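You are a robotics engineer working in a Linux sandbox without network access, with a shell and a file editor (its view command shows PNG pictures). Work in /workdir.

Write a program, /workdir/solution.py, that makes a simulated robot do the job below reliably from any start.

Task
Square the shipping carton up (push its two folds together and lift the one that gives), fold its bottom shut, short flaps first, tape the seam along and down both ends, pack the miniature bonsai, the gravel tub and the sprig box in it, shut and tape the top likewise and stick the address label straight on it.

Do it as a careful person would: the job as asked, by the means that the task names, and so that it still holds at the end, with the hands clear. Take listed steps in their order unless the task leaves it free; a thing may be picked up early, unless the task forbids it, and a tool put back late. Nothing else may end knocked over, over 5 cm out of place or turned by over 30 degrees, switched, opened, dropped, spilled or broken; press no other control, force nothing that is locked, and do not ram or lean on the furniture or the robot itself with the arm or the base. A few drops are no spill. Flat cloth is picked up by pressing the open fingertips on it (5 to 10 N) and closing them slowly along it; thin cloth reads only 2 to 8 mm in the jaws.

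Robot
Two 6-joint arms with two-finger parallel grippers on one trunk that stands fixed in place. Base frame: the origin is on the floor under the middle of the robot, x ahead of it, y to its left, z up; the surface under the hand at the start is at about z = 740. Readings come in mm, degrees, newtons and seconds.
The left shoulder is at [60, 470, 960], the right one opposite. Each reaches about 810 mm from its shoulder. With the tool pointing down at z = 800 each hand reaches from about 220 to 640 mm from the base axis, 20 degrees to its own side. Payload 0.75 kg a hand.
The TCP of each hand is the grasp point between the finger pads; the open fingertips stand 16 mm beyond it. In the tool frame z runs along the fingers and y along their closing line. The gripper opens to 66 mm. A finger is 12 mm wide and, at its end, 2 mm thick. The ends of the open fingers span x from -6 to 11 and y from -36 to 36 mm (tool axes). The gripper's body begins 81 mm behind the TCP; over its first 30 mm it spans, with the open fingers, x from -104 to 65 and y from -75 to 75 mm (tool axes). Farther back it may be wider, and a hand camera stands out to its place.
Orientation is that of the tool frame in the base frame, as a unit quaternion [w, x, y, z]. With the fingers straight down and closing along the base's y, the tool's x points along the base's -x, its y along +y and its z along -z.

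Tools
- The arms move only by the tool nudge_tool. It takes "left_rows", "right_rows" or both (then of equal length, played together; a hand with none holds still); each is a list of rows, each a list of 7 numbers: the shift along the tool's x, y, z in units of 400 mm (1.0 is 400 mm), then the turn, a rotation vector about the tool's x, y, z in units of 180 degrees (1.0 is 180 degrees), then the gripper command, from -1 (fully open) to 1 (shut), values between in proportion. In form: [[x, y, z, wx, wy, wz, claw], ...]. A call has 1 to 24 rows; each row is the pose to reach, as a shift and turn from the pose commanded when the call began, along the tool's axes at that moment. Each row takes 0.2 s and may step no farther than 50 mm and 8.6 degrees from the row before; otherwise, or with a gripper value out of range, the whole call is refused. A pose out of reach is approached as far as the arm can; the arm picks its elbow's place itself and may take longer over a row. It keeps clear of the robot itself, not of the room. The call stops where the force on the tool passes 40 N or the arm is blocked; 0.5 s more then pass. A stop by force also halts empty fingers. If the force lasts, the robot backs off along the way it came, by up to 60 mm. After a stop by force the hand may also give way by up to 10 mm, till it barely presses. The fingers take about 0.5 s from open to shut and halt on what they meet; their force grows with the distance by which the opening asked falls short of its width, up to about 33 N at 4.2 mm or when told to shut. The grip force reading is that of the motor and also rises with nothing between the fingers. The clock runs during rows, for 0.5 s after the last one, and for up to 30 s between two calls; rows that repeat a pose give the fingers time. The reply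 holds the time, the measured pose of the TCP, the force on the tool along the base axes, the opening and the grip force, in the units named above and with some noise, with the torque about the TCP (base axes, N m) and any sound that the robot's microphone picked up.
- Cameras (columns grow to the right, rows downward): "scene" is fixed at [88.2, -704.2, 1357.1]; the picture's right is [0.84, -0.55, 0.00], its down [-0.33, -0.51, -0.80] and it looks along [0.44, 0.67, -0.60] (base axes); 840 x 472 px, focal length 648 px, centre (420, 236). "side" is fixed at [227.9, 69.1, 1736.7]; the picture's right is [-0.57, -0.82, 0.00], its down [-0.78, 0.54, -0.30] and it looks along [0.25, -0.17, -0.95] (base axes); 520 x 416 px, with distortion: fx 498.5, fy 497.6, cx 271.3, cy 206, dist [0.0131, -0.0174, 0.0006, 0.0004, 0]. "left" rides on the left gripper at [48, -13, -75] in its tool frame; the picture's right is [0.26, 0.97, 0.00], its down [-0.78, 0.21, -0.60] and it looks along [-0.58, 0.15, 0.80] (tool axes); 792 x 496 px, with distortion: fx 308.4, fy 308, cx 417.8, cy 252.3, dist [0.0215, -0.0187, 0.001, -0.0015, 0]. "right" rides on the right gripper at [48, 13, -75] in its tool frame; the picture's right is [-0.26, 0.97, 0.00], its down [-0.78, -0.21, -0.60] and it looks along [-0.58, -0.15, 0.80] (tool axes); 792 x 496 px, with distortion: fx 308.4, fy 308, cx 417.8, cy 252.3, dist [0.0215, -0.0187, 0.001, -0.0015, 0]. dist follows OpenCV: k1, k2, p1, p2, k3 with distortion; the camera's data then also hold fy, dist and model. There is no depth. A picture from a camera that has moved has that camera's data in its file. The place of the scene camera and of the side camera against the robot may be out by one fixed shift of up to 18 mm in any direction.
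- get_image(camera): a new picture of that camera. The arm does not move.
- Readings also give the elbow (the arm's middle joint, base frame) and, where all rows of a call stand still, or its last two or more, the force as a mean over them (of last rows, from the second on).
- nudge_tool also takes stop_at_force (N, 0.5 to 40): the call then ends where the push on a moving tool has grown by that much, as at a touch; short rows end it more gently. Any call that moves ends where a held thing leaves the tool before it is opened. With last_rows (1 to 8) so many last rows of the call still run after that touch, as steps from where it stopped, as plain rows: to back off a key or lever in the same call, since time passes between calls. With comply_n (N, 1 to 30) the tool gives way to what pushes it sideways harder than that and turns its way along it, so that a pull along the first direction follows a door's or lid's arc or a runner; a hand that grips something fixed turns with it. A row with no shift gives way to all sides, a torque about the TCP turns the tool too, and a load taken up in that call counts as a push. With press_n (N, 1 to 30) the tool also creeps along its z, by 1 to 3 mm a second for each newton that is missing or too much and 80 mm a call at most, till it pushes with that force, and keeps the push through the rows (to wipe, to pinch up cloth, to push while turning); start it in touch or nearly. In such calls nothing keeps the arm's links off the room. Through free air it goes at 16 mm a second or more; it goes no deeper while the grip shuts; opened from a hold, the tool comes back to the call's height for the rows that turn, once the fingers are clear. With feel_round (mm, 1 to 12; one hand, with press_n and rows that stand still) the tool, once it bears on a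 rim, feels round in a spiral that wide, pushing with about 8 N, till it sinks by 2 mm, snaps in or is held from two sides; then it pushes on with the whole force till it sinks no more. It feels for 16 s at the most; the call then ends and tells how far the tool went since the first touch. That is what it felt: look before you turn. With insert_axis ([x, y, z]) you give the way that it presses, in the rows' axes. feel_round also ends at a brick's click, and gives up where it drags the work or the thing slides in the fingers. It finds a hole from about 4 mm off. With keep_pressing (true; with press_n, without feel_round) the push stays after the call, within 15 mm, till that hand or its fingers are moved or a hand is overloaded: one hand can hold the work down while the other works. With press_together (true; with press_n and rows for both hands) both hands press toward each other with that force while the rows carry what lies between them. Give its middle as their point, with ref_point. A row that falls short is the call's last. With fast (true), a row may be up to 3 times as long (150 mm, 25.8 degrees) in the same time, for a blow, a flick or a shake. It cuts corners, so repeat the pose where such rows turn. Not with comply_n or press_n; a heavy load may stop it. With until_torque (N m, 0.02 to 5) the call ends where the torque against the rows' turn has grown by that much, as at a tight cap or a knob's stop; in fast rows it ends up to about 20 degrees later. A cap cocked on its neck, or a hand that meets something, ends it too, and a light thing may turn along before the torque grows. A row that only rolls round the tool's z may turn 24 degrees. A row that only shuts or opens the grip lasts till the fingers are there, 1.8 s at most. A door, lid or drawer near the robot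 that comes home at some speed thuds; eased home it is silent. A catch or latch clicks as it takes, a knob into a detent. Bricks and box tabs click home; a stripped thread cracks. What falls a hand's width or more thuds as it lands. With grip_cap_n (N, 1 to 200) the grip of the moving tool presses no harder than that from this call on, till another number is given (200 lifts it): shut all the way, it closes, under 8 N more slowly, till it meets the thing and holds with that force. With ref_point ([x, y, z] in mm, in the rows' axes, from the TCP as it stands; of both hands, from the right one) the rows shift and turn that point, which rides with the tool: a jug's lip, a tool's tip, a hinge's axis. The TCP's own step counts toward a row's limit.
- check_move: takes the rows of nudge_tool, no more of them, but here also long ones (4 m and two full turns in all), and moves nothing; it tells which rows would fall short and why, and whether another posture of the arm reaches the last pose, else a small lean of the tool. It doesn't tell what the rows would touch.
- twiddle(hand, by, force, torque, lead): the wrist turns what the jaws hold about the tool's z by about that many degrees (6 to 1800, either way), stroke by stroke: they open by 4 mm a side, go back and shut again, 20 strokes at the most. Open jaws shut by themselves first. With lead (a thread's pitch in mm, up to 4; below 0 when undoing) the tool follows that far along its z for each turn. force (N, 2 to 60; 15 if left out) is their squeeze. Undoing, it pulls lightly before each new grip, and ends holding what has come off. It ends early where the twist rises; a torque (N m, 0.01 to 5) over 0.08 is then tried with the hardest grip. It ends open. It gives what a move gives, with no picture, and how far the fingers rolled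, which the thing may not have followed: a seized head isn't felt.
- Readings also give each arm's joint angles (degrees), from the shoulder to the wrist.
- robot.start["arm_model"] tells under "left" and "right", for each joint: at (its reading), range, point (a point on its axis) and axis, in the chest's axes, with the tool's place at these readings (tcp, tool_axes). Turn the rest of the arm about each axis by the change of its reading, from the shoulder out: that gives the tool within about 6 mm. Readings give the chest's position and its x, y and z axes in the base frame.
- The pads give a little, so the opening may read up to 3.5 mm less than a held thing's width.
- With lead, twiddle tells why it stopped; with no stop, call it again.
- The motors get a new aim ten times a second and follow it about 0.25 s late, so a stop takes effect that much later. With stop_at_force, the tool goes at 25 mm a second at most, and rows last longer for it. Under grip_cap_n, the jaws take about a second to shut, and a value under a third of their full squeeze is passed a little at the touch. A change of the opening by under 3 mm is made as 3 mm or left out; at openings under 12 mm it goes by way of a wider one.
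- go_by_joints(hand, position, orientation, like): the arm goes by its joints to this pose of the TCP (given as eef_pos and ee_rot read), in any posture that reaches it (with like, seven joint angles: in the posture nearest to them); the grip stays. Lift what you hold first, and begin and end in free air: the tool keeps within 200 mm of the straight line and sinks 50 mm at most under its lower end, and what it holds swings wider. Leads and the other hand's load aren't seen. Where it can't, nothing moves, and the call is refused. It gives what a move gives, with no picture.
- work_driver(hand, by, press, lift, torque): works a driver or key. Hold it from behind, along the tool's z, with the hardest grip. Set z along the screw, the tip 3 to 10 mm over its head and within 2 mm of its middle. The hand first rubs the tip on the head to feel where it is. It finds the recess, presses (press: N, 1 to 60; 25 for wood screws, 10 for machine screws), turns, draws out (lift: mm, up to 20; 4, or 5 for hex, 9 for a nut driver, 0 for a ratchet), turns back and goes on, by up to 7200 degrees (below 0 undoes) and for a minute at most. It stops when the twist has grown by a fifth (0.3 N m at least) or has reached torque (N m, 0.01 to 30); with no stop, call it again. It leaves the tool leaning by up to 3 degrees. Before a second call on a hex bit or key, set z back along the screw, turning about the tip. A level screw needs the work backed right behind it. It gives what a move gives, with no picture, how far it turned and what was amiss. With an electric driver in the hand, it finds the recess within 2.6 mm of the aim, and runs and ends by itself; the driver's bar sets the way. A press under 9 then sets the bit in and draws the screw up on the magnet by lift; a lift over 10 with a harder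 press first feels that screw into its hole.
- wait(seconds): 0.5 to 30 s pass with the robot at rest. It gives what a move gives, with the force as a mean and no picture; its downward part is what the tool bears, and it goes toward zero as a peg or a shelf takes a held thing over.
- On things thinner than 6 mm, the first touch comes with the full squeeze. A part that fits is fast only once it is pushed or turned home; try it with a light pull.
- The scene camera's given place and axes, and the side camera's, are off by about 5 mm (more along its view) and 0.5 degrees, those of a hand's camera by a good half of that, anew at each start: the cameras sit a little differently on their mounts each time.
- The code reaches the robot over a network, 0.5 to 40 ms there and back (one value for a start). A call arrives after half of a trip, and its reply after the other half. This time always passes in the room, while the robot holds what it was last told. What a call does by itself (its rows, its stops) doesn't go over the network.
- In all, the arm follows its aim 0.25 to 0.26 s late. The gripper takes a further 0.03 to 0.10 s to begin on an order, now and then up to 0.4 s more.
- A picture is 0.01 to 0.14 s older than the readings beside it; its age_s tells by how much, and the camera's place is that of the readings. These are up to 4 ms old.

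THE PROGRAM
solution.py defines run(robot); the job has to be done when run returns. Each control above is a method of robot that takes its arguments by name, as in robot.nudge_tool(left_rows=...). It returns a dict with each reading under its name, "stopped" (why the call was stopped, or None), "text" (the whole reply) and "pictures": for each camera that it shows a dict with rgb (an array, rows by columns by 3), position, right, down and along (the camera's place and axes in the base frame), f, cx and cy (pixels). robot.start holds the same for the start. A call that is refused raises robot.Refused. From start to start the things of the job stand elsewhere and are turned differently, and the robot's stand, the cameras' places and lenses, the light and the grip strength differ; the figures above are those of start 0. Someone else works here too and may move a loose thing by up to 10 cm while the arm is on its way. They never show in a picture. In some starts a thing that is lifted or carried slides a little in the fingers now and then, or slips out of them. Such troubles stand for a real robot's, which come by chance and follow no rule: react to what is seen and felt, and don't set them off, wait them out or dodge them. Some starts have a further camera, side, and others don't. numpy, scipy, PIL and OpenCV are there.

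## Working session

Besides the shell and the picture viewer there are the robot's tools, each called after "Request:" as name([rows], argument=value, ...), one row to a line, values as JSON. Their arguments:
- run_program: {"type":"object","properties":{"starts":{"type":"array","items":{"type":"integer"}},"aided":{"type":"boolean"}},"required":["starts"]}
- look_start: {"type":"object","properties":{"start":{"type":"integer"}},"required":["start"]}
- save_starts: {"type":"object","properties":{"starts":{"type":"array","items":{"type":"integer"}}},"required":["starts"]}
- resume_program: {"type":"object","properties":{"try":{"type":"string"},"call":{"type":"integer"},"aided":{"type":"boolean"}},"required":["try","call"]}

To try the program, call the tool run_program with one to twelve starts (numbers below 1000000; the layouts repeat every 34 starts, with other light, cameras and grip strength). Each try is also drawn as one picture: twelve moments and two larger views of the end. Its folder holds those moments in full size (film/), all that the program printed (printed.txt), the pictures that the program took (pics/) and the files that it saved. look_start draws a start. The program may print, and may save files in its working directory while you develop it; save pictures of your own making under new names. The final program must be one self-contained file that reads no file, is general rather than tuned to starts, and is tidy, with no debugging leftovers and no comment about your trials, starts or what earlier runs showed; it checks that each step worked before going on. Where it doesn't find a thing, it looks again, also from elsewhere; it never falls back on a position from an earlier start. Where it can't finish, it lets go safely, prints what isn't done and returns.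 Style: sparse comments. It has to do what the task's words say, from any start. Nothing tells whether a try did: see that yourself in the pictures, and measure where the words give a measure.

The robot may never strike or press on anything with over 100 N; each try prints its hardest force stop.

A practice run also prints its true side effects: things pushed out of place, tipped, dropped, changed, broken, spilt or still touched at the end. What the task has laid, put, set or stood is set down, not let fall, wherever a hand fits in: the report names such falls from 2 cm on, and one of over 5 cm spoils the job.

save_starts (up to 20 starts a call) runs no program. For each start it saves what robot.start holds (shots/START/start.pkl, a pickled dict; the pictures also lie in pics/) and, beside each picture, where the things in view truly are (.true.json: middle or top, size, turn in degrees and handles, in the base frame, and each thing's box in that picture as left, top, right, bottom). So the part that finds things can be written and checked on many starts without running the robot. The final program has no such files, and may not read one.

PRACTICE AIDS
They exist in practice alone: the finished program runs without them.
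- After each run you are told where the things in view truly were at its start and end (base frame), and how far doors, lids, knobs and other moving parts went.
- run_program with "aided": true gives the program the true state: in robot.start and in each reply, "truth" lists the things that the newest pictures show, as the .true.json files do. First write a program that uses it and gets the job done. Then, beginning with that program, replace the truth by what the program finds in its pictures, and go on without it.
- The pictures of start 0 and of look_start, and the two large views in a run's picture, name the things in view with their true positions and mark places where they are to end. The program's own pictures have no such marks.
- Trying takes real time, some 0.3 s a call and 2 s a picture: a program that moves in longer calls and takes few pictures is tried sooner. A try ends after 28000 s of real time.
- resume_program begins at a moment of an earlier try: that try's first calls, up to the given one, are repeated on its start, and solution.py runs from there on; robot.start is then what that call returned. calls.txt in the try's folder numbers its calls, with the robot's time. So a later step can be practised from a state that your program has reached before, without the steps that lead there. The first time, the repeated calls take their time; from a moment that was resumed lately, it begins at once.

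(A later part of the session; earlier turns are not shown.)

```bash
cd /workdir && ls && ls dev && wc -l dev/*.py solution.py && cat dev/tape.py dev/x_t.py
```

```text
__pycache__
dev
last
mk
mo
pics
runs
shots
solution.py
start0
tmp
aid.py
base.py
cap.py
dry.py
geo.py
gun.py
kin.py
pack.py
rig.py
rig_old.py
shut.py
splay.py
tape.py
turn.py
x_cal.py
x_cap.py
x_dbg.py
x_fold.py
x_fr.py
x_gun.py
x_gun2.py
x_hull.py
x_ko.py
x_long.py
x_over.py
x_pen.py
x_roll.py
x_short.py
x_splay.py
x_sq.py
x_sq2.py
x_t.py
x_tape.py
x_tape2.py
x_tape3.py
x_turn.py
x_up.py
    70 dev/aid.py
   103 dev/base.py
    19 dev/cap.py
    39 dev/dry.py
   133 dev/geo.py
    25 dev/gun.py
    25 dev/kin.py
    23 dev/pack.py
    96 dev/rig.py
    88 dev/rig_old.py
    36 dev/shut.py
    19 dev/splay.py
    26 dev/tape.py
    25 dev/turn.py
    41 dev/x_cal.py
    21 dev/x_cap.py
     4 dev/x_dbg.py
    12 dev/x_fold.py
    29 dev/x_fr.py
    29 dev/x_gun.py
    23 dev/x_gun2.py
    23 dev/x_hull.py
    17 dev/x_ko.py
    25 dev/x_long.py
    13 dev/x_over.py
    14 dev/x_pen.py
    20 dev/x_roll.py
    17 dev/x_short.py
    24 dev/x_splay.py
    18 dev/x_sq.py
    22 dev/x_sq2.py
     2 dev/x_t.py
    12 dev/x_tape.py
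    11 dev/x_tape2.py
     6 dev/x_tape3.py
    31 dev/x_turn.py
    27 dev/x_up.py
   475 solution.py
  1643 total
TOP=57.2
def stroke(b,B,keys,step=7.,v=0.,quiet=False):
    h='right'; keys=np.array([b.key]+keys,float); b.key=keys[-1]; out=[]
    L=np.r_[0,np.cumsum(np.maximum(np.linalg.norm(np.diff(keys[:,:2],axis=0),axis=1)/step,abs(np.diff(keys[:,2]))/4)+1e-6)]; t=np.linspace(0,L[-1],int(L[-1])+2)[1:]
    for u,z,psi,fu,fz in np.stack([np.interp(t,L,x) for x in keys.T],1):
        p,R,_=gunpose(b,B,u,z,psi,v); F=B.d*fu+UP*fz; b.push[h]=F+UP*3; b.twist[h]=np.cross(B.at(u,v,z)-p,F)/1000
        if b.play({h:[(p,R,None)]}): return
        if b.last.get('heard'): out.append('%s@%s'%(b.last['heard'],','.join('%d'%x for x in roller(b,B)[[0,2]])))
    print('   ',*out)
def tape(b,B):
    h='right'; world(b,B,60,gun=False); travel(b,h,*gunpose(b,B,170,TOP+40,120)); b.look('scene'); gun_in_hand(b); print(b.GP,b.GR[0]*100); b.look('right')
    b.push['left']=-UP*8; RL=orient(B.head,45,0); b.move('left',B.at(-58,0,TOP+2)-RL[:,2]*16-RL[:,0]*6,RL,30); b.push[h]=UP*3
    b.move(h,*gunpose(b,B,60,TOP+45,115)); b.settle(h,most=3); G(b,B,'show',['left','right','scene']); gun_in_hand(b); print(b.GP,b.GR[0]*100)
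    b.move(h,*gunpose(b,B,150,TOP+35,130)); b.move(h,*gunpose(b,B,142,5,141)); b.settle(h,most=3); b.key=(142,5,141,0,0); G(b,B,'near')
    stroke(b,B,[(125.5,5,141,0,0),(125,5,141,-8,0),(125,6,141,-8,0)]); G(b,B,'touch')
    stroke(b,B,[(125,50,130,-8,0)],5); G(b,B,'wall')
    stroke(b,B,[(125,TOP+3,128,-5,0),(121,TOP+13,126,-1,0),(106,TOP+13,125,0,-2),(102,TOP+12,124,0,-8)]); G(b,B,'corner')
    stroke(b,B,[(-24,TOP+12,88,0,-8)],5); G(b,B,'half',['left','scene'])
    p,R=b.aim('left'); b.push['left']=np.zeros(3); b.move('left',p+UP*14,step=8)
    RL=orient(B.head-42,48,0); at=lambda z:B.at(-52,57,TOP+z)-RL[:,2]*16-RL[:,0]*6
    b.move('left',at(16),RL,30,step=20); b.move('left',at(3)); b.settle('left'); b.push['left']=-UP*10; b.move('left',at(0)); G(b,B,'steady')
    stroke(b,B,[(-104,TOP+12,54,0,-8)],5); G(b,B,'top')
    stroke(b,B,[(-108,TOP+13,37,0,-3),(-126,TOP+13,34,0,0),(-127,TOP-4,33,2,0)]); G(b,B,'round'); b.push['left']=-UP*10-B.d*3
    stroke(b,B,[(-119,TOP-8,32,7,0),(-119,12,32,7,0)],5); G(b,B,'end wall')
    stroke(b,B,[(-120,12,56,6,0)]); G(b,B,'cut'); b.push['left']=-UP*10
    stroke(b,B,[(-150,20,55,0,0),(-150,TOP+60,60,0,0)],30); b.move(h,*gunpose(b,B,150,TOP+120,110)); b.push['left']=np.zeros(3); b.move('left',at(70)); G(b,B,'away',['side','scene'])
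def main(b):
    b.look('scene'); B=tbox(b); print(B.c,B.head); capture(b,B); world(b,B,60); pick_gun(b,(469,-460,769),9); gun_in_hand(b); tape(b,B)
```

```bash
cd /workdir && cat dev/rig.py dev/geo.py dev/aid.py
```

```text
TABLE=740.
UP=np.array([0,0,1.])
STIFF=np.array([72,160,136,100,60,20.])
def grip_value(mm): return float(np.clip(1-mm/33.,-1,1))
def gravity(h,q):
    T,R,P,A=chain(h,q); S,E,W=P[0],P[2],P[3]; t=np.zeros(6)
    for m,c,n in((.8,S+.68*(E-S),2),(.75,E+.6*(W-E),3),(.95,W+.5*(T-W),6)):
        t[:n]+=(np.cross(c-P[:n],[0,0,-9.81*m/1000])*A[:n]).sum(1)
    return t
def slack(h,q):
    G=gravity(h,q)
    return G*[0,.135,.15,.3,.15,0],np.array([.21,.2+.05*abs(G[1]),.42,.1,.1,.22])
class Rig:
    def __init__(s,robot):
        s.r=robot; s.last=robot.start
        s.dq={h:np.zeros(6) for h in HANDS}
        s.cmd={h:s.read(h) for h in HANDS}
        s.bias={h:np.zeros(6) for h in HANDS}; s.way={h:np.zeros(6) for h in HANDS}
        s.push={h:np.zeros(3) for h in HANDS}; s.twist={h:np.zeros(3) for h in HANDS}; s.goal={}
        s.gap={h:(66. if s.last[h+'_opening']>60 else s.last[h+'_opening']) if s.last[h+'_grasp_force']<8 else 0. for h in HANDS}
    def read(s,h): return np.array(s.last[h+'_eef_pos'],float),q2R(s.last[h+'_ee_rot'])
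    def q(s,h):
        q=q6(s.last,h); p,R=s.read(h); a,A=fk(h,q); J=jac(h,q); J[:3]*=5
        return q+s.dq[h]+np.degrees(np.linalg.solve(J.T@J+.01*np.eye(6),J.T@np.r_[(p-a)/200,rv(R@A.T)]))
    def pose(s,h): return fk(h,s.q(h))
    def aim(s,h): return s.goal.get(h) or s.pose(h)
    def force(s,h): return np.array(s.last[h+'_force'],float)
    def joints(s,h,path):
        q=s.q(h); out=[]
        for p,R,*_ in path:
            q=ik(h,np.array(p,float),R,q)
            if q is None or margin(q-s.dq[h])<0 or abs(q[4])<8: raise ValueError(f'{h} hand cannot reach {np.round(p)} {q}')
            out.append(q)
        return out
    def play(s,paths,**kw):
        n=max(len(v) for v in paths.values()); nom={}
        for h,v in paths.items():
            v=v+[v[-1]]*(n-len(v)); at=s.q(h); nom[h]=[]; Q=s.joints(h,v); s.goal[h]=v[-1][:2]
            for q,(_,_,g) in zip(Q,v):
                sag,rub=slack(h,q); go=np.abs(q-at)>.06
                s.way[h]=np.where(go,np.sign(q-at),s.way[h]*.7); at=np.where(go,q,at)
                c=q-s.dq[h]-sag+rub*s.way[h]+s.bias[h]+np.degrees(jac(h,q).T@np.r_[s.push[h],s.twist[h]]/STIFF)
                nom[h].append(fk(h,np.clip(c,QLO+.3,QHI-.3))+(g,))
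        rows={h:[] for h in paths}; prev={h:s.cmd[h] for h in paths}
        for k in range(n):
            m=max(max(np.linalg.norm(nom[h][k][0]-prev[h][0])/49,np.linalg.norm(rv(prev[h][1].T@nom[h][k][1]))/np.radians(8.4)) for h in paths)
            m=max(1,int(np.ceil(m)))
            for h in paths:
                p,R,g=nom[h][k]; p0,R0=prev[h]; w=rv(R0.T@R)
                rows[h]+=[(p0+(p-p0)*j/m,R0@ex(w*j/m),g) for j in range(1,m+1)]; prev[h]=(p,R)
        n=len(next(iter(rows.values()))); per=int(np.ceil(n/np.ceil(n/24)))
        for i in range(0,n,per):
            args={}
            for h in paths:
                p0,R0=s.cmd[h]; args[h+'_rows']=[]
                for p,R,g in rows[h][i:i+per]:
                    if g is not None: s.gap[h]=g
                    args[h+'_rows'].append([float(v) for v in(*(R0.T@(p-p0)/400),*(rv(R0.T@R)/np.pi),grip_value(s.gap[h]))])
                s.cmd[h]=(p,R)
            s.last=s.r.nudge_tool(**args,**kw)
            why=s.last['stopped'] or next((l for l in s.last['text'].split('\n') if 'out of reach' in l),None)
            if why:
                print('  !',why)
                for h in HANDS:
                    if h in paths or h in why: s.cmd[h]=s.read(h); s.goal.pop(h,0); s.bias[h][:]=0; s.push[h]=np.zeros(3); s.twist[h]=np.zeros(3)
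                return why
    def line(s,h,p,R=None,g=None,step=40.,start=None,n=None):
        p0,R0=start or s.aim(h); R=R0 if R is None else R; p=np.array(p,float); w=rv(R0.T@R)
        n=n or int(max(1,np.ceil(np.linalg.norm(p-p0)/step),np.ceil(np.degrees(np.linalg.norm(w))/7)))
        return [(p0+(p-p0)*k/n,R0@ex(w*k/n),g) for k in range(1,n+1)]
    def jline(s,h,p,R,g=None,like=None):
        q0=s.q(h); q1=ik(h,np.array(p,float),R,like)
        if q1 is None: raise ValueError(f'{h} hand cannot reach {np.round(p)}')
        q1[[3,5]]=(q1[[3,5]]+180)%360-180
        ts=np.linspace(0,1,60); P=[fk(h,q0+(q1-q0)*t) for t in ts]
        c=np.r_[0,np.cumsum([max(np.linalg.norm(b[0]-a[0])/42,np.linalg.norm(rv(a[1].T@b[1]))/np.radians(7.3),np.abs(q1-q0).max()/59/12) for a,b in zip(P,P[1:])])]
        n=max(1,int(np.ceil(c[-1]))); s.bias[h][:]=0
        return [fk(h,q0+(q1-q0)*t)+(g,) for t in np.interp(np.arange(1,n+1)/n*c[-1],c,ts)]
    def move(s,h,p,R=None,g=None,step=40.,**kw): return s.play({h:s.line(h,p,R,g,step)},**kw)
    def jmove(s,h,p,R,g=None,like=None): return s.play({h:s.jline(h,p,R,g,like)})
    def miss(s,h): return s.pose(h)[0]-s.aim(h)[0]
    def learn(s,h,gain=.85,most=1.5):
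        e=ik(h,*s.aim(h),s.q(h))-s.q(h); s.bias[h]=np.clip(s.bias[h]+gain*e,-most,most)
    def settle(s,*hands,tol=1.,tries=4,most=1.5):
        for _ in range(tries):
            off=[h for h in hands if np.linalg.norm(s.miss(h))>tol]
            if not off: return True
            for h in off: s.learn(h,most=most)
            if s.play({h:[s.aim(h)+(None,)] for h in off}): return False
    def anchor(s,h):
        q=s.q(h); c=q-s.dq[h]-slack(h,q)[0]; p,R=fk(h,c); s.goal[h]=s.pose(h)
        s.last=s.r.go_by_joints(hand=h,position=[float(x) for x in p],orientation=R2q(R),like=[float(x) for x in(c[0],c[1],0,*c[2:])]); s.cmd[h]=(p,R)
    def grip(s,h,g,n=3,**kw): return s.play({h:[s.aim(h)+(g,)]*n},**kw)
    def wait(s,t): s.last=s.r.wait(seconds=t)
    def look(s,name):
        r=s.r.get_image(camera=name); s.seen=r; return Cam(r['pictures'][name])
def hand_dist(h,p,R,gap,P,fingers=True):
    x,y,z=((P-p)@R).T
    def box(x0,x1,y0,y1,z0,z1):
        e=np.stack([np.maximum(x0-x,x-x1),np.maximum(y0-y,y-y1),np.maximum(z0-z,z-z1)])
        return np.linalg.norm(np.maximum(e,0),axis=0)+np.minimum(e.max(0),0)
    c=13*SIDE[h]; D=[box(-32,32,-75,75,-95,-75),box(-38,30,-35,35,-215,-85),box(-110,-38,-25,25,-130,-97),box(32,65,c-22,c+22,-100,-72)]
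    if fingers:
        k=np.clip(16-z,0,64); D.append(box(-6-.3*k,6+.3*k,-99,99,-75,16)*0+np.max([.96*(np.abs(x)-6-.3*k),gap/2-np.abs(y),.94*(np.abs(y)-gap/2-2-.36*k),z-16,-75-z],0))
    return np.min(D,0).min()
def sheet(o,a,b,n=9.):
    s=np.linspace(0,1,int(np.linalg.norm(a)/n)+2); t=np.linspace(0,1,int(np.linalg.norm(b)/n)+2)
    return (o+s[:,None,None]*a+t[None,:,None]*b).reshape(-1,3)
class Box:
    def __init__(s,c,head,mid):
        s.c=np.array([c[0],c[1],mid],float); a=np.radians(head); s.d=np.array([np.cos(a),np.sin(a),0]); s.v=np.cross(UP,s.d); s.head=head
    def at(s,u,v,z): return s.c+s.d*u+s.v*v+UP*z
    def side(s,k):
        return {'l':(-s.d,111.8,51.8,143),'r':(s.d,111.8,51.8,143),'f':(-s.v,76.8,55.7,215),'k':(s.v,76.8,55.7,215)}[k]
    def flap(s,k,deg,r,off=0.,along=0.):
        o,w,z,_=s.side(k); a=np.radians(deg); t=s.v if k in 'lr' else s.d
        return s.c+o*w+UP*z+r*(UP*np.cos(a)-o*np.sin(a))+off*(o*np.cos(a)+UP*np.sin(a))+t*along
    def flap_pts(s,k,deg,n=9.):
        w=s.side(k)[3]; o=s.flap(k,deg,0,0,-w/2); return sheet(o,s.flap(k,deg,76.3,0,-w/2)-o,s.flap(k,deg,0,0,w/2)-o,n)
    def wall_pts(s,k):
        w=s.side(k)[3]+7; o=s.flap(k,0,0,0,-w/2); return sheet(o,-UP*111,s.flap(k,0,0,0,w/2)-o)
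def orient(head,down,roll):
    z=tilt([np.cos(np.radians(head)),np.sin(np.radians(head)),0],down); return frame(z,[-np.sin(np.radians(head)),np.cos(np.radians(head)),0])@rz(np.radians(roll))
def reach_margin(h,path):
    q=ik(h,*path[0][:2]); m=99
    for p,R,*_ in path:
        q=ik(h,np.array(p,float),R,q) if q is not None else None
        if q is None: return -99
        m=min(m,margin(q),abs(q[4])-12,trunk_gap(h,p,R),(q[2]-2)*0+(592-np.linalg.norm(p-R[:,2]*199.6-[60,-470*SIDE[h],960]))*.7)
    return m
def tbox(b):
    T=truth(b); t=T['carton']; a=np.radians(t['yaw']); v=np.array([-np.sin(a),np.cos(a),0]); c=np.array(t['centre'],float)
    if sum((np.array(x['centre'])-c)@v for n,x in T.items() if 'wall' in n or 'flap' in n)<0: v=-v
    m=next(((np.array(T[x]['centre'])+T[y]['centre'])/2 for x,y in(('carton','back wall'),('left wall','right wall')) if x in T and y in T),c+v*76.8)
    return Box(m,np.degrees(a)%180-180,c[2]+.3)
def tip(p,R): return p-R[:,2]*16
def edge(B,k,a,R,beyond=22,along=0.,gap=0):
    o=B.side(k)[0]; f=unit(R[:,2]*[1,1,0]); p=B.flap(k,a,76.3,0,along)+f*beyond-R[:,2]*16; P=B.flap_pts(k,a,3); P=P[np.linalg.norm(P-p,axis=1)<60]; lo,hi=-30,40
    for z in np.arange(40,-30,-.5):
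        if hand_dist('left',p+UP*z,R,gap,P)<1.75: return p+UP*z
def chains(h,Q):
    s=SIDE[h]; Q=np.radians(Q); E=lambda a,t:Rot.from_euler(a,t[:,None]).as_matrix()
    S=np.array([60,-470.*s,960]); R2=E('z',s*Q[:,0])@E('y',Q[:,1]); R3=R2@E('y',Q[:,2]-np.pi/2)
    elbow=S+R2@[60,0,300]; wrist=elbow+R3@[300,0,0]; R6=R3@E('x',s*Q[:,3])@E('y',Q[:,4])@E('x',s*Q[:,5])
    return S,elbow,wrist,wrist+R6@[199.6,0,0],R6@TOOL
def hand_balls(h,gap):
    g=gap/2; B=[(0,s*(g+y),z,r) for s in(-1,1) for y,z,r in((1,12,6),(4,0,11),(8,-18,17),(12,-40,24),(12,-62,26))]
    B+=[(x,y,-85,18) for x in(-17,17) for y in(-60,-30,0,30,60)]
    return np.array(B+[(-5,0,-115,42),(0,0,-160,42),(0,0,-200,45),(-90,0,-113,35),(-55,0,-110,25),(50,13*SIDE[h],-85,25)],float)
def arm_balls(h,Q,gap,load=None):
    S,E,W,T,R=chains(h,np.atleast_2d(Q)); B=hand_balls(h,gap)
    if load is not None: B=np.vstack([B,load])
    t=np.linspace(0,.85,5)[None,:,None]
    P=np.concatenate([T[:,None]+B[:,:3]@R.transpose(0,2,1),E[:,None]+(W-E)[:,None]*t,S+(E-S)[:,None]*t[:,2:]],1)
    return P,np.r_[B[:,3],[40]*5,[50]*3]
def block(c,head,size): return np.array(c,float),rz(np.radians(head)),np.array(size,float)/2
def clearance(b,h,Q,gap=None):
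    P,r=arm_balls(h,Q,b.gap[h] if gap is None else gap,b.load.get(h)); o='left' if h=='right' else 'right'
    D=[P[...,2]-TABLE,np.maximum(P[...,0]-174,P[...,2]-846)+8]
    for c,R,half in b.things.values():
        e=np.abs((P-c)@R)-half; D.append(np.linalg.norm(np.maximum(e,0),axis=-1)+np.minimum(e.max(-1),0))
    O,ro=arm_balls(o,b.q(o),b.gap[o],b.load.get(o))
    D.append((np.sqrt(np.maximum((P*P).sum(-1)[...,None]-2*P@O[0].T+(O[0]*O[0]).sum(-1),0))-ro).min(-1)-10)
    return (np.min(D,0)-r).min(1)
WEIGHT=np.array([8,8,6,3,4,1.5])
def route(b,h,qa,qb,gap=None,room=25.):
    ca,cb=clearance(b,h,np.array([qa,qb]),gap); span=lambda u,v:np.linalg.norm((u-v)*WEIGHT,axis=-1); rng=np.random.default_rng(1)
    def free(u,v):
        Q=np.linspace(u,v,int(span(u,v)/22)+2)
        need=np.minimum(room,np.minimum(ca-3+.1*span(Q,qa),cb-3+.1*span(Q,qb)))
        return (clearance(b,h,Q,gap)>=need).all()
    if free(qa,qb): return [qa,qb]
    lo=np.maximum(QLO+8,[-60,-80,22,-170,min(16,qa[4],qb[4]),-170]); hi=QHI-8; trees=[[[qa]],[[qb]]]
    for k in range(1500):
        q=np.clip(qa+(qb-qa)*rng.choice([0,1,rng.random()])+rng.normal(size=6)*[8,12,12,20,15,20]*rng.uniform(.3,1.5+k/200),lo,hi); found=[]
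        for T in trees:
            near=min(T,key=lambda w:span(w[-1],q))
            if free(near[-1],q): T.append(near+[q]); found.append(near)
        if len(found)==2: break
    else: raise ValueError(f'no free way for the {h} hand')
    way=found[0]+[q]+found[1][::-1]
    for _ in range(25):
        if len(way)<3: break
        i,j=sorted(rng.choice(len(way)-1,2,replace=False)); u,v=(way[n]+(way[n+1]-way[n])*rng.random() for n in(i,j))
        if free(u,v): way=way[:i+1]+[u,v]+way[j+1:]
    return way
def spare(h,q):
    if q is None: return -99
    p,R=fk(h,q); return min(margin(q),abs(q[4])-10,trunk_gap(h,p,R),(592-np.linalg.norm(p-R[:,2]*199.6-[60,-470*SIDE[h],960]))*.7)
def posture(h,path):
    q=ik(h,np.array(path[0][0],float),path[0][1]); out=[(-99,q)]
    for first in(q,q*[1,1,1,1,-1,1]-np.sign(q)*[0,0,0,180,0,180]) if q is not None else():
        m=99; c=first
        for p,R,*_ in path:
            c=ik(h,np.array(p,float),R,c); m=min(m,spare(h,c))
            if c is None: break
        out.append((m,first))
    return max(out,key=lambda o:min(o[0],25)+(o[1] is not None and o[1][4]>0))
def hop(b,h,q):
    c=q-b.dq[h]-slack(h,q)[0]; p,R=fk(h,c); b.goal[h]=fk(h,q)
    b.last=b.r.go_by_joints(hand=h,position=[float(x) for x in p],orientation=R2q(R),like=[float(x) for x in(c[0],c[1],0,*c[2:])]); b.cmd[h]=(p,R)
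def travel(b,h,p,R,g=None,then=()):
    m,qb=posture(h,[(p,R),*then])
    if m<-2: raise ValueError(f'{h} hand cannot reach {np.round(p)} {m:.0f} {qb}')
    way=route(b,h,b.q(h),qb,max(b.gap[h],g or 0)); Q=np.vstack([np.linspace(u,v,30) for u,v in zip(way,way[1:])]); T,A=chains(h,Q)[3:]
    turn=Rot.from_matrix(A[:-1].transpose(0,2,1)@A[1:]).magnitude()
    c=np.r_[0,np.cumsum(np.max([np.linalg.norm(np.diff(T,axis=0),axis=1)/40,np.degrees(turn)/7.2,np.abs(np.diff(Q,axis=0)).max(1)/11],0)+1e-9)]
    n=int(np.ceil(c[-1])); t=np.arange(1,n+1)/n*c[-1]; b.bias[h][:]=0; b.push[h]=np.zeros(3); b.twist[h]=np.zeros(3)
    rows=[]; side=np.sign(b.q(h)[4]); Q=np.stack([np.interp(t,c,x) for x in Q.T],1)
    for i,q in enumerate(Q):
        if q[4]*side>=9: rows.append(fk(h,q)+(g,)); continue
        why=rows and b.play({h:rows}); rows=[]
        if why: return why
        hop(b,h,q); side=np.sign(q[4])*(abs(q[4])>=9)
    return b.play({h:rows or [fk(h,qb)+(g,)]})
def world(b,B=None,top=132,gun=True):
    b.things={'card':block((720,-100,870),0,(200,900,270)),'feeder':block((581,220,777),-90,(120,118,76))}
    if not hasattr(b,'load'): b.load={}
    if gun: b.things['gun']=block((464,-456,769),10,(307,125,58))
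    if B: b.things['box']=block((*B.c[:2],(TABLE+B.c[2]+top)/2),B.head,(228,158,B.c[2]+top-TABLE))
def comply(b,h): J=jac(h,b.q(h))[:3]; return 1000*J@(J/STIFF).T
def follow(b,paths,most=10.,per=2,gain=.75,note=None):
    n=max(len(v) for v in paths.values())
    for i in range(0,n,per):
        why=b.play({h:v[i:i+per] or v[-1:] for h,v in paths.items()})
        if why: return why
        for h in paths:
            b.push[h][2]=np.clip(b.push[h][2]-gain*b.miss(h)[2]/(comply(b,h)[2,2]+.25),-most,0)
        if note: note(i)
np.set_printoptions(suppress=True,linewidth=170,precision=1)
DQ={7:{'left':[.57,-.08,.19,-1.95,.07,-.21],'right':[-1.09,.26,.15,4.09,-1.73,1.7]},1:{'left':[.08,.22,-.36,-.13,.24,3.56],'right':[-.11,-.09,.37,.55,-.93,.25]}}
def truth(b):
    T={}
    for n,kw,r in b.r.log[::-1]:
        if 'truth' in r: return {t['name'].replace('shipping carton ','').replace('shipping ',''):t for t in r['truth']}
def show(b,tag,hands=HANDS,more=()):
    T=truth(b); o=f'{tag} #{len([l for l in b.r.log if l[0] not in("note","start")])}'
    for h in hands: o+=f' {h[0]}:{b.pose(h)[0].round()} e{(b.pose(h)[0]-b.aim(h)[0]).round()} F{b.force(h).round()} o{b.last[h+"_opening"]:.0f}'
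    ang=' '.join(''.join(w[0] if w!='back' else 'k' for w in n.split()[:2])+'%d'%T[n]['now'] for n in sorted(T) if 'now' in T[n] and (abs(T[n]['now'])>=1))
    c=T.get('carton'); o+=' | '+ang+(f" C{np.array(c['centre']).astype(int)} y{c['yaw']:.0f} t{c['tilt']}" if c else '')
    for m in more:
        if m in T: o+=f" {m}{np.array(T[m]['centre']).astype(int)} y{T[m].get('yaw')} t{T[m].get('tilt')}"
    x={k:str(v)[:70] for k,v in b.last.items() if k=="stopped" and v or 'sound' in k or 'hear' in k}
    print(o,x or '')
SNAP={}
def ncall(b): return OFFSET+len([l for l in b.r.log if l[0] not in("note","start")])
def snap(b): SNAP[ncall(b)]=pickle.dumps({k:v for k,v in b.__dict__.items() if k not in('r','last','seen')})
def run(robot):
    import sys,traceback,base64
    old=sys.stdout; sys.stdout=open('out.txt','w')
    robot=Log(robot); b=Rig(robot)
    if STATE: b.__dict__.update(pickle.loads(base64.b64decode(STATE)))
    try: main(b)
    except Exception: print(traceback.format_exc(limit=-3))
    finally: robot.save(); snap(b); pickle.dump((OFFSET,SNAP),open('state.pkl','wb')); sys.stdout.close(); sys.stdout=old
def tilt(head,down):
    a=np.radians(down); return unit(head)*np.cos(a)-UP*np.sin(a)
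def best(h,p,z,y):
    c=[frame(z,y),frame(z,-np.array(y))]
    return max(c,key=lambda R:-999 if ik(h,p,R) is None else -abs(ik(h,p,R)[5]))
def camlook(h,eye,target,roll=0.,axis=(-.3,0,.95)):
    ax=unit([axis[0],axis[1]-.1*SIDE[h],axis[2]]); d=unit(np.array(target,float)-eye); bestv=None
    A=frame(ax,[0,1,0])
    for a in range(0,360,15):
        R=frame(d,np.cross(d,[.3,.2,1]))@rz(np.radians(a))@A.T; p=eye-R@[48,13*SIDE[h],-75]; q=ik(h,p,R)
        if q is None or q[4]<15 or abs(q[3])>150: continue
        sc=-abs(q[5]-roll)-max(0,40-q[2])*5
        if bestv is None or sc>bestv[0]: bestv=(sc,p,R)
    return bestv[1:]
def ang(b):
    T=truth(b); return ' '.join(''.join(w[0] if w!='back' else 'k' for w in n.split()[:2])+'%.1f'%T[n]['now'] for n in sorted(T) if 'now' in T[n] and abs(T[n]['now'])>=.1 and n!='back wall')
def S(b,tag,cam=None,hands=HANDS):
    if cam: b.look(cam)
    snap(b); T=truth(b); o=f'{tag} #{ncall(b)}'
    I=lambda x:','.join('%d'%round(v) for v in x)
    for h in hands: o+=f' {h[0]}:{I(b.pose(h)[0])} e{I(b.miss(h))} F{I(b.force(h))}'
    c=T.get('carton'); print(o,'|',ang(b),f"C{I(c['centre'])} y{c['yaw']:.0f} t{c['tilt']}" if c else '',{k:str(v)[:70] for k,v in b.last.items() if k=="stopped" and v or 'sound' in k or 'hear' in k} or '')
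def lowtip(R,gap): return R[:,2]*16-np.sign(R[2,1])*R[:,1]*(gap/2+2)
def cframe(b):
    t=truth(b)['carton']; a=np.radians(t['yaw']); d=np.array([np.cos(a),np.sin(a),0]); return np.array([*t['centre'][:2],TABLE]),d,np.cross(UP,d)
def path_margin(h,path,dq=0):
    q=ik(h,*path[0][:2]); m=99
    for p,R,*_ in path:
        q=ik(h,np.array(p,float),R,q) if q is not None else None
        if q is None: return -99
        m=min(m,margin(q-dq),abs(q[4])-12,trunk_gap(h,p,R))
    return m
def rolls(h,pts,z,y):
    return max([frame(z,y),frame(z,-np.array(y))],key=lambda R:path_margin(h,[(p,R) for p in pts]))
def tipz(b,h,gap=66): p,R=b.pose(h); return (p+lowtip(R,gap))[2]
def begin(b,s=7):
    b.dq={h:np.array(v) for h,v in DQ[s].items()}
    for h in HANDS: b.anchor(h)
def tube(b):
    T=truth(b); t=T['carton']; a=np.radians(t['yaw']); d=np.array([np.cos(a),np.sin(a),0])
    th=[T[n]['now'] if n!='back wall' else 180-T[n]['now'] for n in('left wall','right wall','back wall') if n in T]
    return np.array(t['centre'],float),d,np.cross(UP,d),th[0]
def pick_roll(h,make):
    return max((make(1),make(-1)),key=lambda P:path_margin(h,P))
```

Request:
resume_program(try="070_start7", call=631, aided=true)

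```text
start 7: the program ran to its end; ended at 891 s after 131 calls; force stops 1, the hardest at 43 N; side effects: post gun is still touched; picture: runs/071_start7/film.png
truly, at the start (base frame, mm): shipping carton middle [450.0, -55.0, 742.0], turned -90.0 degrees; miniature bonsai middle [456.0, 315.0, 783.0], turned -162.0 degrees; shipping carton inside top [400.0, -55.0, 818.0], turned -90.0 degrees; gravel tub middle [312.0, 283.0, 771.0], turned 174.0 degrees; sprig box middle [315.0, 152.0, 757.0], turned -12.0 degrees; address label middle [555.0, 220.0, 815.0], turned -90.0 degrees; shipping carton front bottom flap middle [356.0, -55.0, 742.0], turned to 0.0 degrees (shut 90.0, open 0.0); shipping carton left bottom flap middle [360.0, -20.0, 748.0], turned to 0.0 degrees (shut 90.0, open 0.0); shipping carton back bottom flap middle [356.0, -205.0, 751.0], turned to 0.0 degrees (shut 90.0, open 0.0); shipping carton left wall middle [450.0, -20.0, 748.0], turned to 2.0 degrees (shut 90.0, open 0.0); shipping carton back wall middle [450.0, -205.0, 751.0], turned to 178.0 degrees (shut 90.0, open 0.0); label feeder middle [581.0, 220.0, 777.0], turned -90.0 degrees; shipping carton left top flap middle [540.0, -20.0, 748.0], turned to 0.0 degrees (shut 90.0, open 0.0); shipping carton front top flap middle [544.0, -55.0, 742.0], turned to 0.0 degrees (shut 90.0, open 0.0); shipping carton back top flap middle [544.0, -205.0, 751.0], turned to 0.0 degrees (shut 90.0, open 0.0); red tape gun middle [464.0, -456.0, 769.0], turned 10.0 degrees
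truly, at the end (base frame, mm): shipping carton middle [417.0, -103.0, 797.0], turned -168.0 degrees; miniature bonsai middle [390.0, -34.0, 786.0], turned 79.0 degrees; shipping carton inside top [401.0, -28.0, 748.0], turned -168.0 degrees; gravel tub middle [333.0, -44.0, 778.0], turned 89.0 degrees; address label middle [555.0, 220.0, 815.0], turned -90.0 degrees; shipping carton front top flap middle [412.0, -82.0, 884.0], turned to 34.7 degrees (shut 90.0, open 0.0); red tape gun middle [528.0, -372.0, 1103.0], turned 142.0 degrees; shipping carton back top flap middle [389.0, 21.0, 881.0], turned to 42.9 degrees (shut 90.0, open 0.0); shipping carton left top flap middle [472.0, -13.0, 852.0], turned to 85.9 degrees (shut 90.0, open 0.0); shipping carton right top flap middle [328.0, -44.0, 851.0], turned to 86.6 degrees (shut 90.0, open 0.0); shipping carton left wall middle [510.0, -5.0, 797.0], turned to 89.6 degrees (shut 90.0, open 0.0); shipping carton back wall middle [384.0, 47.0, 797.0], turned to 90.4 degrees (shut 90.0, open 0.0); shipping carton right wall middle [291.0, -52.0, 797.0], turned to 89.6 degrees (shut 90.0, open 0.0); shipping carton right bottom flap middle [328.0, -44.0, 745.0], turned to 89.7 degrees (shut 90.0, open 0.0); label feeder middle [581.0, 220.0, 777.0], turned -90.0 degrees; leaflet middle [809.0, -150.0, 873.0], turned -90.0 degrees
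truly, parts that move: shipping carton front bottom flap turns from 90 (shut) to 0 (open) degrees: 0 at the start, 0 to 90.2 on the way, 90 at the end; shipping carton left bottom flap turns from 90 (shut) to 0 (open) degrees: 0 at the start, 0 to 89.9 on the way, 89.7 at the end; shipping carton back bottom flap turns from 90 (shut) to 0 (open) degrees: 0 at the start, 0 to 90.2 on the way, 90 at the end; shipping carton left wall turns from 90 (shut) to 0 (open) degrees: 2 at the start, 2 to 89.8 on the way, 89.6 at the end; shipping carton back wall turns from 90 (shut) to 0 (open) degrees: 178 at the start, 90.2 to 178 on the way, 90.4 at the end; shipping carton left top flap turns from 90 (shut) to 0 (open) degrees: 0 at the start, -0.1 to 141.9 on the way, 85.9 at the end; shipping carton front top flap turns from 90 (shut) to 0 (open) degrees: 0 at the start, -20.7 to 75.7 on the way, 34.7 at the end; shipping carton back top flap turns from 90 (shut) to 0 (open) degrees: 0 at the start, -21.2 to 79.6 on the way, 42.9 at the end
```

```bash
cd /workdir && ./last; cat dev/gun.py dev/cap.py dev/shut.py
```

```text
/workdir/runs/071_start7
[ 369.5 -168.   797.3] -50.0
(np.float64(15.28147013584248), array([  71.8,   36.7,   90.4, -130.5,   27.8,  140.6]))
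over #642 l:328,-119,930 e0,0,1 F0,0,3 | kb90.0 kt38.9 ft32.9 lb89.7 lt85.9 lw89.8 rb89.7 rt86.0 rw89.8 C428,-119,797 y-50 t90 
a50 #644 l:319,-123,905 e-9,-3,-4 F-2,-1,7 | kb90.0 kt44.1 ft58.8 lb89.7 lt87.7 lw89.8 rb89.7 rt87.5 rw89.8 C433,-115,797 y-53 t90 
a68 #646 l:318,-122,886 e-11,-3,-5 F-6,9,16 | kb90.0 kt68.0 ft73.6 lb89.7 lt88.7 lw89.8 rb89.7 rt88.6 rw89.8 C434,-114,797 y-53 t90 
a90 #648 l:321,-126,885 e-8,-6,19 F-9,16,32 | kb90.0 kt69.2 ft74.8 lb89.7 lt88.8 lw89.8 rb89.7 rt88.7 rw89.8 C436,-118,797 y-53 t90 
50 6
grip #660 r:430,-484,770 e0,-1,-1 F1,0,0 | kb90.0 kt69.7 fb90.0 ft75.4 lb89.7 lt88.8 lw89.7 rt88.7 rw89.7 C436,-119,797 y-54 t90 
gun #663 r:430,-482,929 e0,1,-2 F1,0,-6 | kb90.0 kt69.8 fb90.0 ft75.5 lb89.7 lt88.8 lw89.7 rt88.7 rw89.7 C437,-119,797 y-54 t90 
{'name': 'red tape gun', 'centre': [470.0, -462.0, 926.0], 'size': [307.0, 125.0, 58.0], 'yaw': 10.0, 'tilt': 9, 'foot_top_z': [874.0, 978.0], 'handles': [[381.0, -495.0, 934.0]]} 21.8
[-46.3 -16.1  -5.5] [67.9 -0.9 73.4]
show #673 rol 61,-1,101 (62,-1,101) F 3,5,-4 L -2,1,18 -2,-7,15 C438,-118,797 y-55 t90 73 70 90  
[-46.1 -17.2  -5.4] [67.6 -1.  73.6]
near #677 rol 143,0,4 (140,-2,6) F -3,-4,-3 L -2,2,19 -2,-7,14 C438,-118,797 y-55 t90 73 70 90  
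    rip@123,5
touch #681 rol 124,-1,6 (124,-1,1) F 13,3,-7 L -3,1,20 -2,-7,14 C438,-117,797 y-55 t90 73 70 90  ['heard: rip']
    rip@115,31
wall #691 rol 114,-4,50 (124,-4,34) F 10,4,-6 L -1,2,21 -2,-7,14 C438,-117,797 y-55 t90 73 70 90  
    rip@113,57
corner #698 rol 118,0,61 (117,1,61) F 7,3,2 L -3,2,20 -2,-7,14 C438,-117,797 y-55 t90 73 70 90  
half #726 rol 33,-8,59 (119,-21,68) F 16,-1,-5 L -4,4,22 -5,-7,13 C435,-120,797 y-57 t90 74 70 90  
  ! stopped in row 1 (left hand): the force on the tool passed its limit at 43 N (the readings are from after the stop); the commanded pose is now the measured one
steady #735 rol 0,-1,65 (44,-36,63) F 1,0,2 L 0,0,2 0,0,0 C455,-109,797 y-86 t90 60 43 90  
  ! stopped in row 1 (right hand): the arm was blocked; the commanded pose is now the measured one
top #747 rol 23,-6,61 (36,-43,66) F -2,2,2 L 0,4,2 0,0,0 C462,-113,797 y-92 t90 58 43 90  
  ! stopped in row 4 (right hand): the arm was blocked; the commanded pose is now the measured one
round #749 rol 31,-2,72 (16,-31,66) F 1,-4,0 L 3,1,0 0,0,0 C489,-115,797 y-106 t90 58 43 90  
  ! stopped in row 5 (right hand): the arm was blocked; the commanded pose is now the measured one
end wall #751 rol 58,-3,84 (21,-19,62) F 2,-4,-2 L 2,2,2 0,0,0 C503,-107,797 y-108 t90 61 43 90  
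  ! stopped in row 5 (right hand): the arm was blocked; the commanded pose is now the measured one
cut #753 rol 54,3,70 (41,0,54) F 0,-1,-5 L 0,2,2 0,0,0 C512,-84,797 y-107 t90 78 43 90  
away #762 rol 167,1,194 (162,-20,188) F -4,-4,-7 L 0,0,-2 51,38,8 C417,-103,797 y-168 t90 35 43  
ROL=np.array([144,-50,0.])
def gun_in_hand(b):
    t=truth(b)['red tape gun']; p,R=b.pose('right'); y=-R[:,1]; a=unit(np.array(t['centre'])-t['handles'][0]-17*y); y=unit(y-a*(a@y))
    G=np.stack([a,y,np.cross(a,y)],1); b.GP=G.T@(p-t['centre']); b.GR=G.T@R
    if np.linalg.norm(b.GP-[-42,-15,0])>25: print('nominal grip'); b.GP=np.array([-42,-15,0.]); b.GR=frame([.786,0,-.618],[0,-1,0])
    balls=np.array([(-130,-17,0,20),(-90,-17,0,20),(41,10,0,62),(100,-20,0,35),(140,-40,0,32)],float); balls[:,:3]=(balls[:,:3]-b.GP)@b.GR; b.load={'right':balls}
def gunpose(b,B,u,z,psi,v=0.):
    f=np.radians(psi); P=-B.d; a=-(P*np.cos(f)+UP*np.sin(f)); bb=-P*np.sin(f)+UP*np.cos(f); G=np.stack([a,bb,np.cross(a,bb)],1)
    return B.at(u,v,z)+G@(b.GP-ROL),G@b.GR,None
def roller(b,B):
    p,R=b.pose('right'); x=p+R@b.GR.T@(ROL-b.GP)-B.c; return np.array([x@B.d,x@B.v,x[2]])
def G(b,B,tag,cams=('scene',)):
    for c in cams: b.look(c)
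    snap(b); T=truth(b); F=b.force('right'); c=T.get('carton'); g=T.get('red tape gun'); I=lambda x:','.join('%d'%round(v) for v in x)
    new={n:t for n,t in T.items() if 'tape' in n and 'gun' not in n or 'strip' in n}
    tr=''
    if g:
        y=-b.pose('right')[1][:,1]; a=unit(np.array(g['centre'])-g['handles'][0]-17*y); x=g['centre']+a*144-50*unit(y-a*(a@y))-B.c; tr='('+I([x@B.d,x@B.v,x[2]])+')'
    print(tag,'#%d'%ncall(b),'rol',I(roller(b,B)),tr,'F',I([F@B.d,F@B.v,F[2]]),'L',I(b.force('left')),I(b.miss('left')),c and f"C{I(c['centre'])} y{c['yaw']:.0f} t{c['tilt']}",
      ' '.join('%.0f'%T[n]['now'] for n in T if n.startswith(('front','back')) and 'flap' in n),new or '',[l for l in b.last['text'].split('\n') if 'sound' in l or 'hear' in l or 'micro' in l] or '')
def roll(b,B,keys,tag,n=2):
    h='right'; keys=np.array([b.key]+keys,float); b.key=keys[-1]
    L=np.r_[0,np.cumsum(np.maximum(np.linalg.norm(np.diff(keys[:,:2],axis=0),axis=1)/5,abs(np.diff(keys[:,2]))/2)+1e-6)]; t=np.linspace(0,L[-1],int(L[-1])+2)[1:]
    for k in np.stack([np.interp(t,L,x) for x in keys.T],1)[None]: b.play({h:[gunpose(b,B,*x) for x in k]})
    G(b,B,tag)
def capture(b,B,a0=36):
    h='left'
    def hold(a,dz=0):
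        al=np.radians(a); g=np.clip(2*(76.8-70*np.sin(al)+1.75*np.cos(al)),14,66); R=orient(B.head,np.interp(a,[55,90],[17,23]),0)
        z=55.7+min(76.3,(76.8-g/2)/np.sin(al))*np.cos(al)+1.75
        return B.at(-50,0,z+dz)-R[:,2]*16-R[:,0]*6,R,g
    world(b,B,118); path=[hold(a) for a in range(a0,91,6)]; print(posture(h,path))
    travel(b,h,*hold(a0,35),path); b.move(h,*hold(a0,4)); b.settle(h); S(b,'over','left',[h])
    for a1,a2,F in((a0,50,4),(50,68,9),(68,90,13)):
        b.push[h]=-UP*F; b.play({h:[hold(a) for a in np.linspace(a1,a2,7)[1:]]}); S(b,f'a{a2}','scene',[h])
def pick_gun(b,c,yaw):
    h='right'; G0=rz(np.radians(yaw)); p=np.array(c)+G0@[-42,-17,2]; o=[]
    for be in range(50,86,7):
        for ro in(-12,-6,0,6,12):
            R=G0@rx(np.radians(ro))@frame([np.cos(np.radians(be)),0,-np.sin(np.radians(be))],[0,-1,0])
            m,q=posture(h,[(p+UP*z,R) for z in(0,60,160)]); o.append((min(m,10)-abs(ro)*.3-(be-50)*.1,be,ro,R))
    _,be,ro,R=max(o,key=lambda x:x[0]); print(be,ro); b.home=(p,R)
    travel(b,h,p+UP*80,R,50,[(p,R),(p+UP*160,R)]); b.move(h,p+UP*35); b.settle(h); b.move(h,p,step=12); b.settle(h); b.grip(h,0,5); S(b,'grip','right',[h])
    b.push[h]=UP*3; b.move(h,p+UP*80,step=15); b.move(h,p+UP*160,step=15); S(b,'gun','scene',[h]); b.look('right'); print(truth(b).get('red tape gun'),b.last['right_opening'])
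def ledge(B,h,a,dz=0):
    R=orient(B.head+(0 if h=='left' else 180),12*a/60,-90 if h=='left' else 90); return edge(B,h[0],a,R)+UP*dz,R,0
def poke(B,h,a,off=5,along=0):
    o=B.side(h[0])[0]; t=np.radians(np.interp(a,[15,100,135,165],[36,26,15,5])); R=frame(-UP*np.cos(t)-o*np.sin(t),o)@rz(np.radians(-30 if h=='left' else -150))
    return tip(B.flap(h[0],a,np.interp(a,[50,100,150],[60,45,40]),off,along),R),R,0
def short_flaps(b,B,most):
    world(b,B)
    for h in HANDS: P=[ledge(B,h,a) for a in(0,30,60)]; print(posture(h,P)); travel(b,h,*ledge(B,h,0,35),P)
    b.play({h:b.line(h,ledge(B,h,0,6)[0]) for h in HANDS}); b.settle(*HANDS)
    for a in(0,8,16,26,40,60): b.play({h:b.line(h,*ledge(B,h,a,-2 if a==0 else -5),step=4) for h in HANDS})
    S(b,'edge','scene'); b.play({h:[ledge(B,h,a,4) for a in(50,40,30,20)]+[ledge(B,h,10,40)] for h in HANDS}); S(b,'rel','scene'); B=tbox(b); world(b,B)
    al={'left':0,'right':-30}
    for h in HANDS: P=[poke(B,h,a,5,al[h]) for a in range(15,150,20)]; print(posture(h,P)); p,R,g=poke(B,h,15,20,al[h]); travel(b,h,p+UP*45,R,0,P)
    b.play({h:b.line(h,poke(B,h,15,20,al[h])[0]) for h in HANDS}); b.settle(*HANDS)
    for a0,a1 in((15,60),(60,100),(100,150)):
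        if a1>60:
            for h in HANDS: b.push[h]=B.side(h[0])[0]*2*(a1>100)-UP*2
        b.play({h:[poke(B,h,min(a,most[h]),5,al[h]) for a in np.linspace(a0,a1,7)] for h in HANDS}); S(b,f'a{a1}','scene')
    b.wait(15); b.push['left']=np.zeros(3); b.push['right']=-UP*2
    b.play({'left':[poke(B,'left',a) for a in np.linspace(145,70,8)],'right':[poke(B,'right',a,5,-30) for a in np.linspace(most['right'],94,8)]})
    b.move('left',b.aim('left')[0]+UP*110-B.d*20); S(b,'short','scene'); return B
def pinch_pose(B,k,a,back=0.,r=57.,lean=15.):
    o=B.side(k)[0]; al,le=np.radians([a,lean]); up=UP*np.cos(al)-o*np.sin(al); z=B.d*np.cos(le)-up*np.sin(le)
    R=frame(z,np.cross(up,B.d)); return B.flap(k,a,r,0,-84)-z*back,R
def crease(b,B,k,a0=0,to=None):
    h='left'; world(b,B); then=[pinch_pose(to or B,k,a) for a in range(a0,71,10)]; print(posture(h,[pinch_pose(B,k,a0,65)]+then)); travel(b,h,*pinch_pose(B,k,a0,65),40,then); b.move(h,*pinch_pose(B,k,a0,50)); b.settle(h)
    b.move(h,*pinch_pose(B,k,a0),step=15); b.settle(h); b.grip(h,0,4); S(b,'pinch','scene',[h]); print(b.last['left_opening'])
    if to:
        b.play({h:[pinch_pose(Box(B.c+(to.c-B.c)*t,B.head+(to.head-B.head)*t,B.c[2]),k,a0)+(0,) for t in np.linspace(0,1,16)[1:]]}); B=to; b.settle(h); S(b,'moved','scene',[h])
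    axis=np.cross(UP,-B.side(k)[0])
    for a0,a1 in((a0,20),(20,45),(45,70)):
        b.push[h]=-UP*8; b.twist[h]=axis*(.6-8*.057*np.sin(np.radians(a1)))
        b.play({h:[pinch_pose(B,k,a)+(0,) for a in np.linspace(a0,a1,7)[1:]]}); S(b,f'a{a1}','scene',[h])
    b.wait(15); b.push[h]=np.zeros(3); b.twist[h]=np.zeros(3)
    b.play({h:[pinch_pose(B,k,a)+(0,) for a in np.linspace(70,40,6)[1:]]}); b.grip(h,24)
    b.move(h,*pinch_pose(B,k,40,65),step=15); S(b,'out','scene',[h]); return B
```

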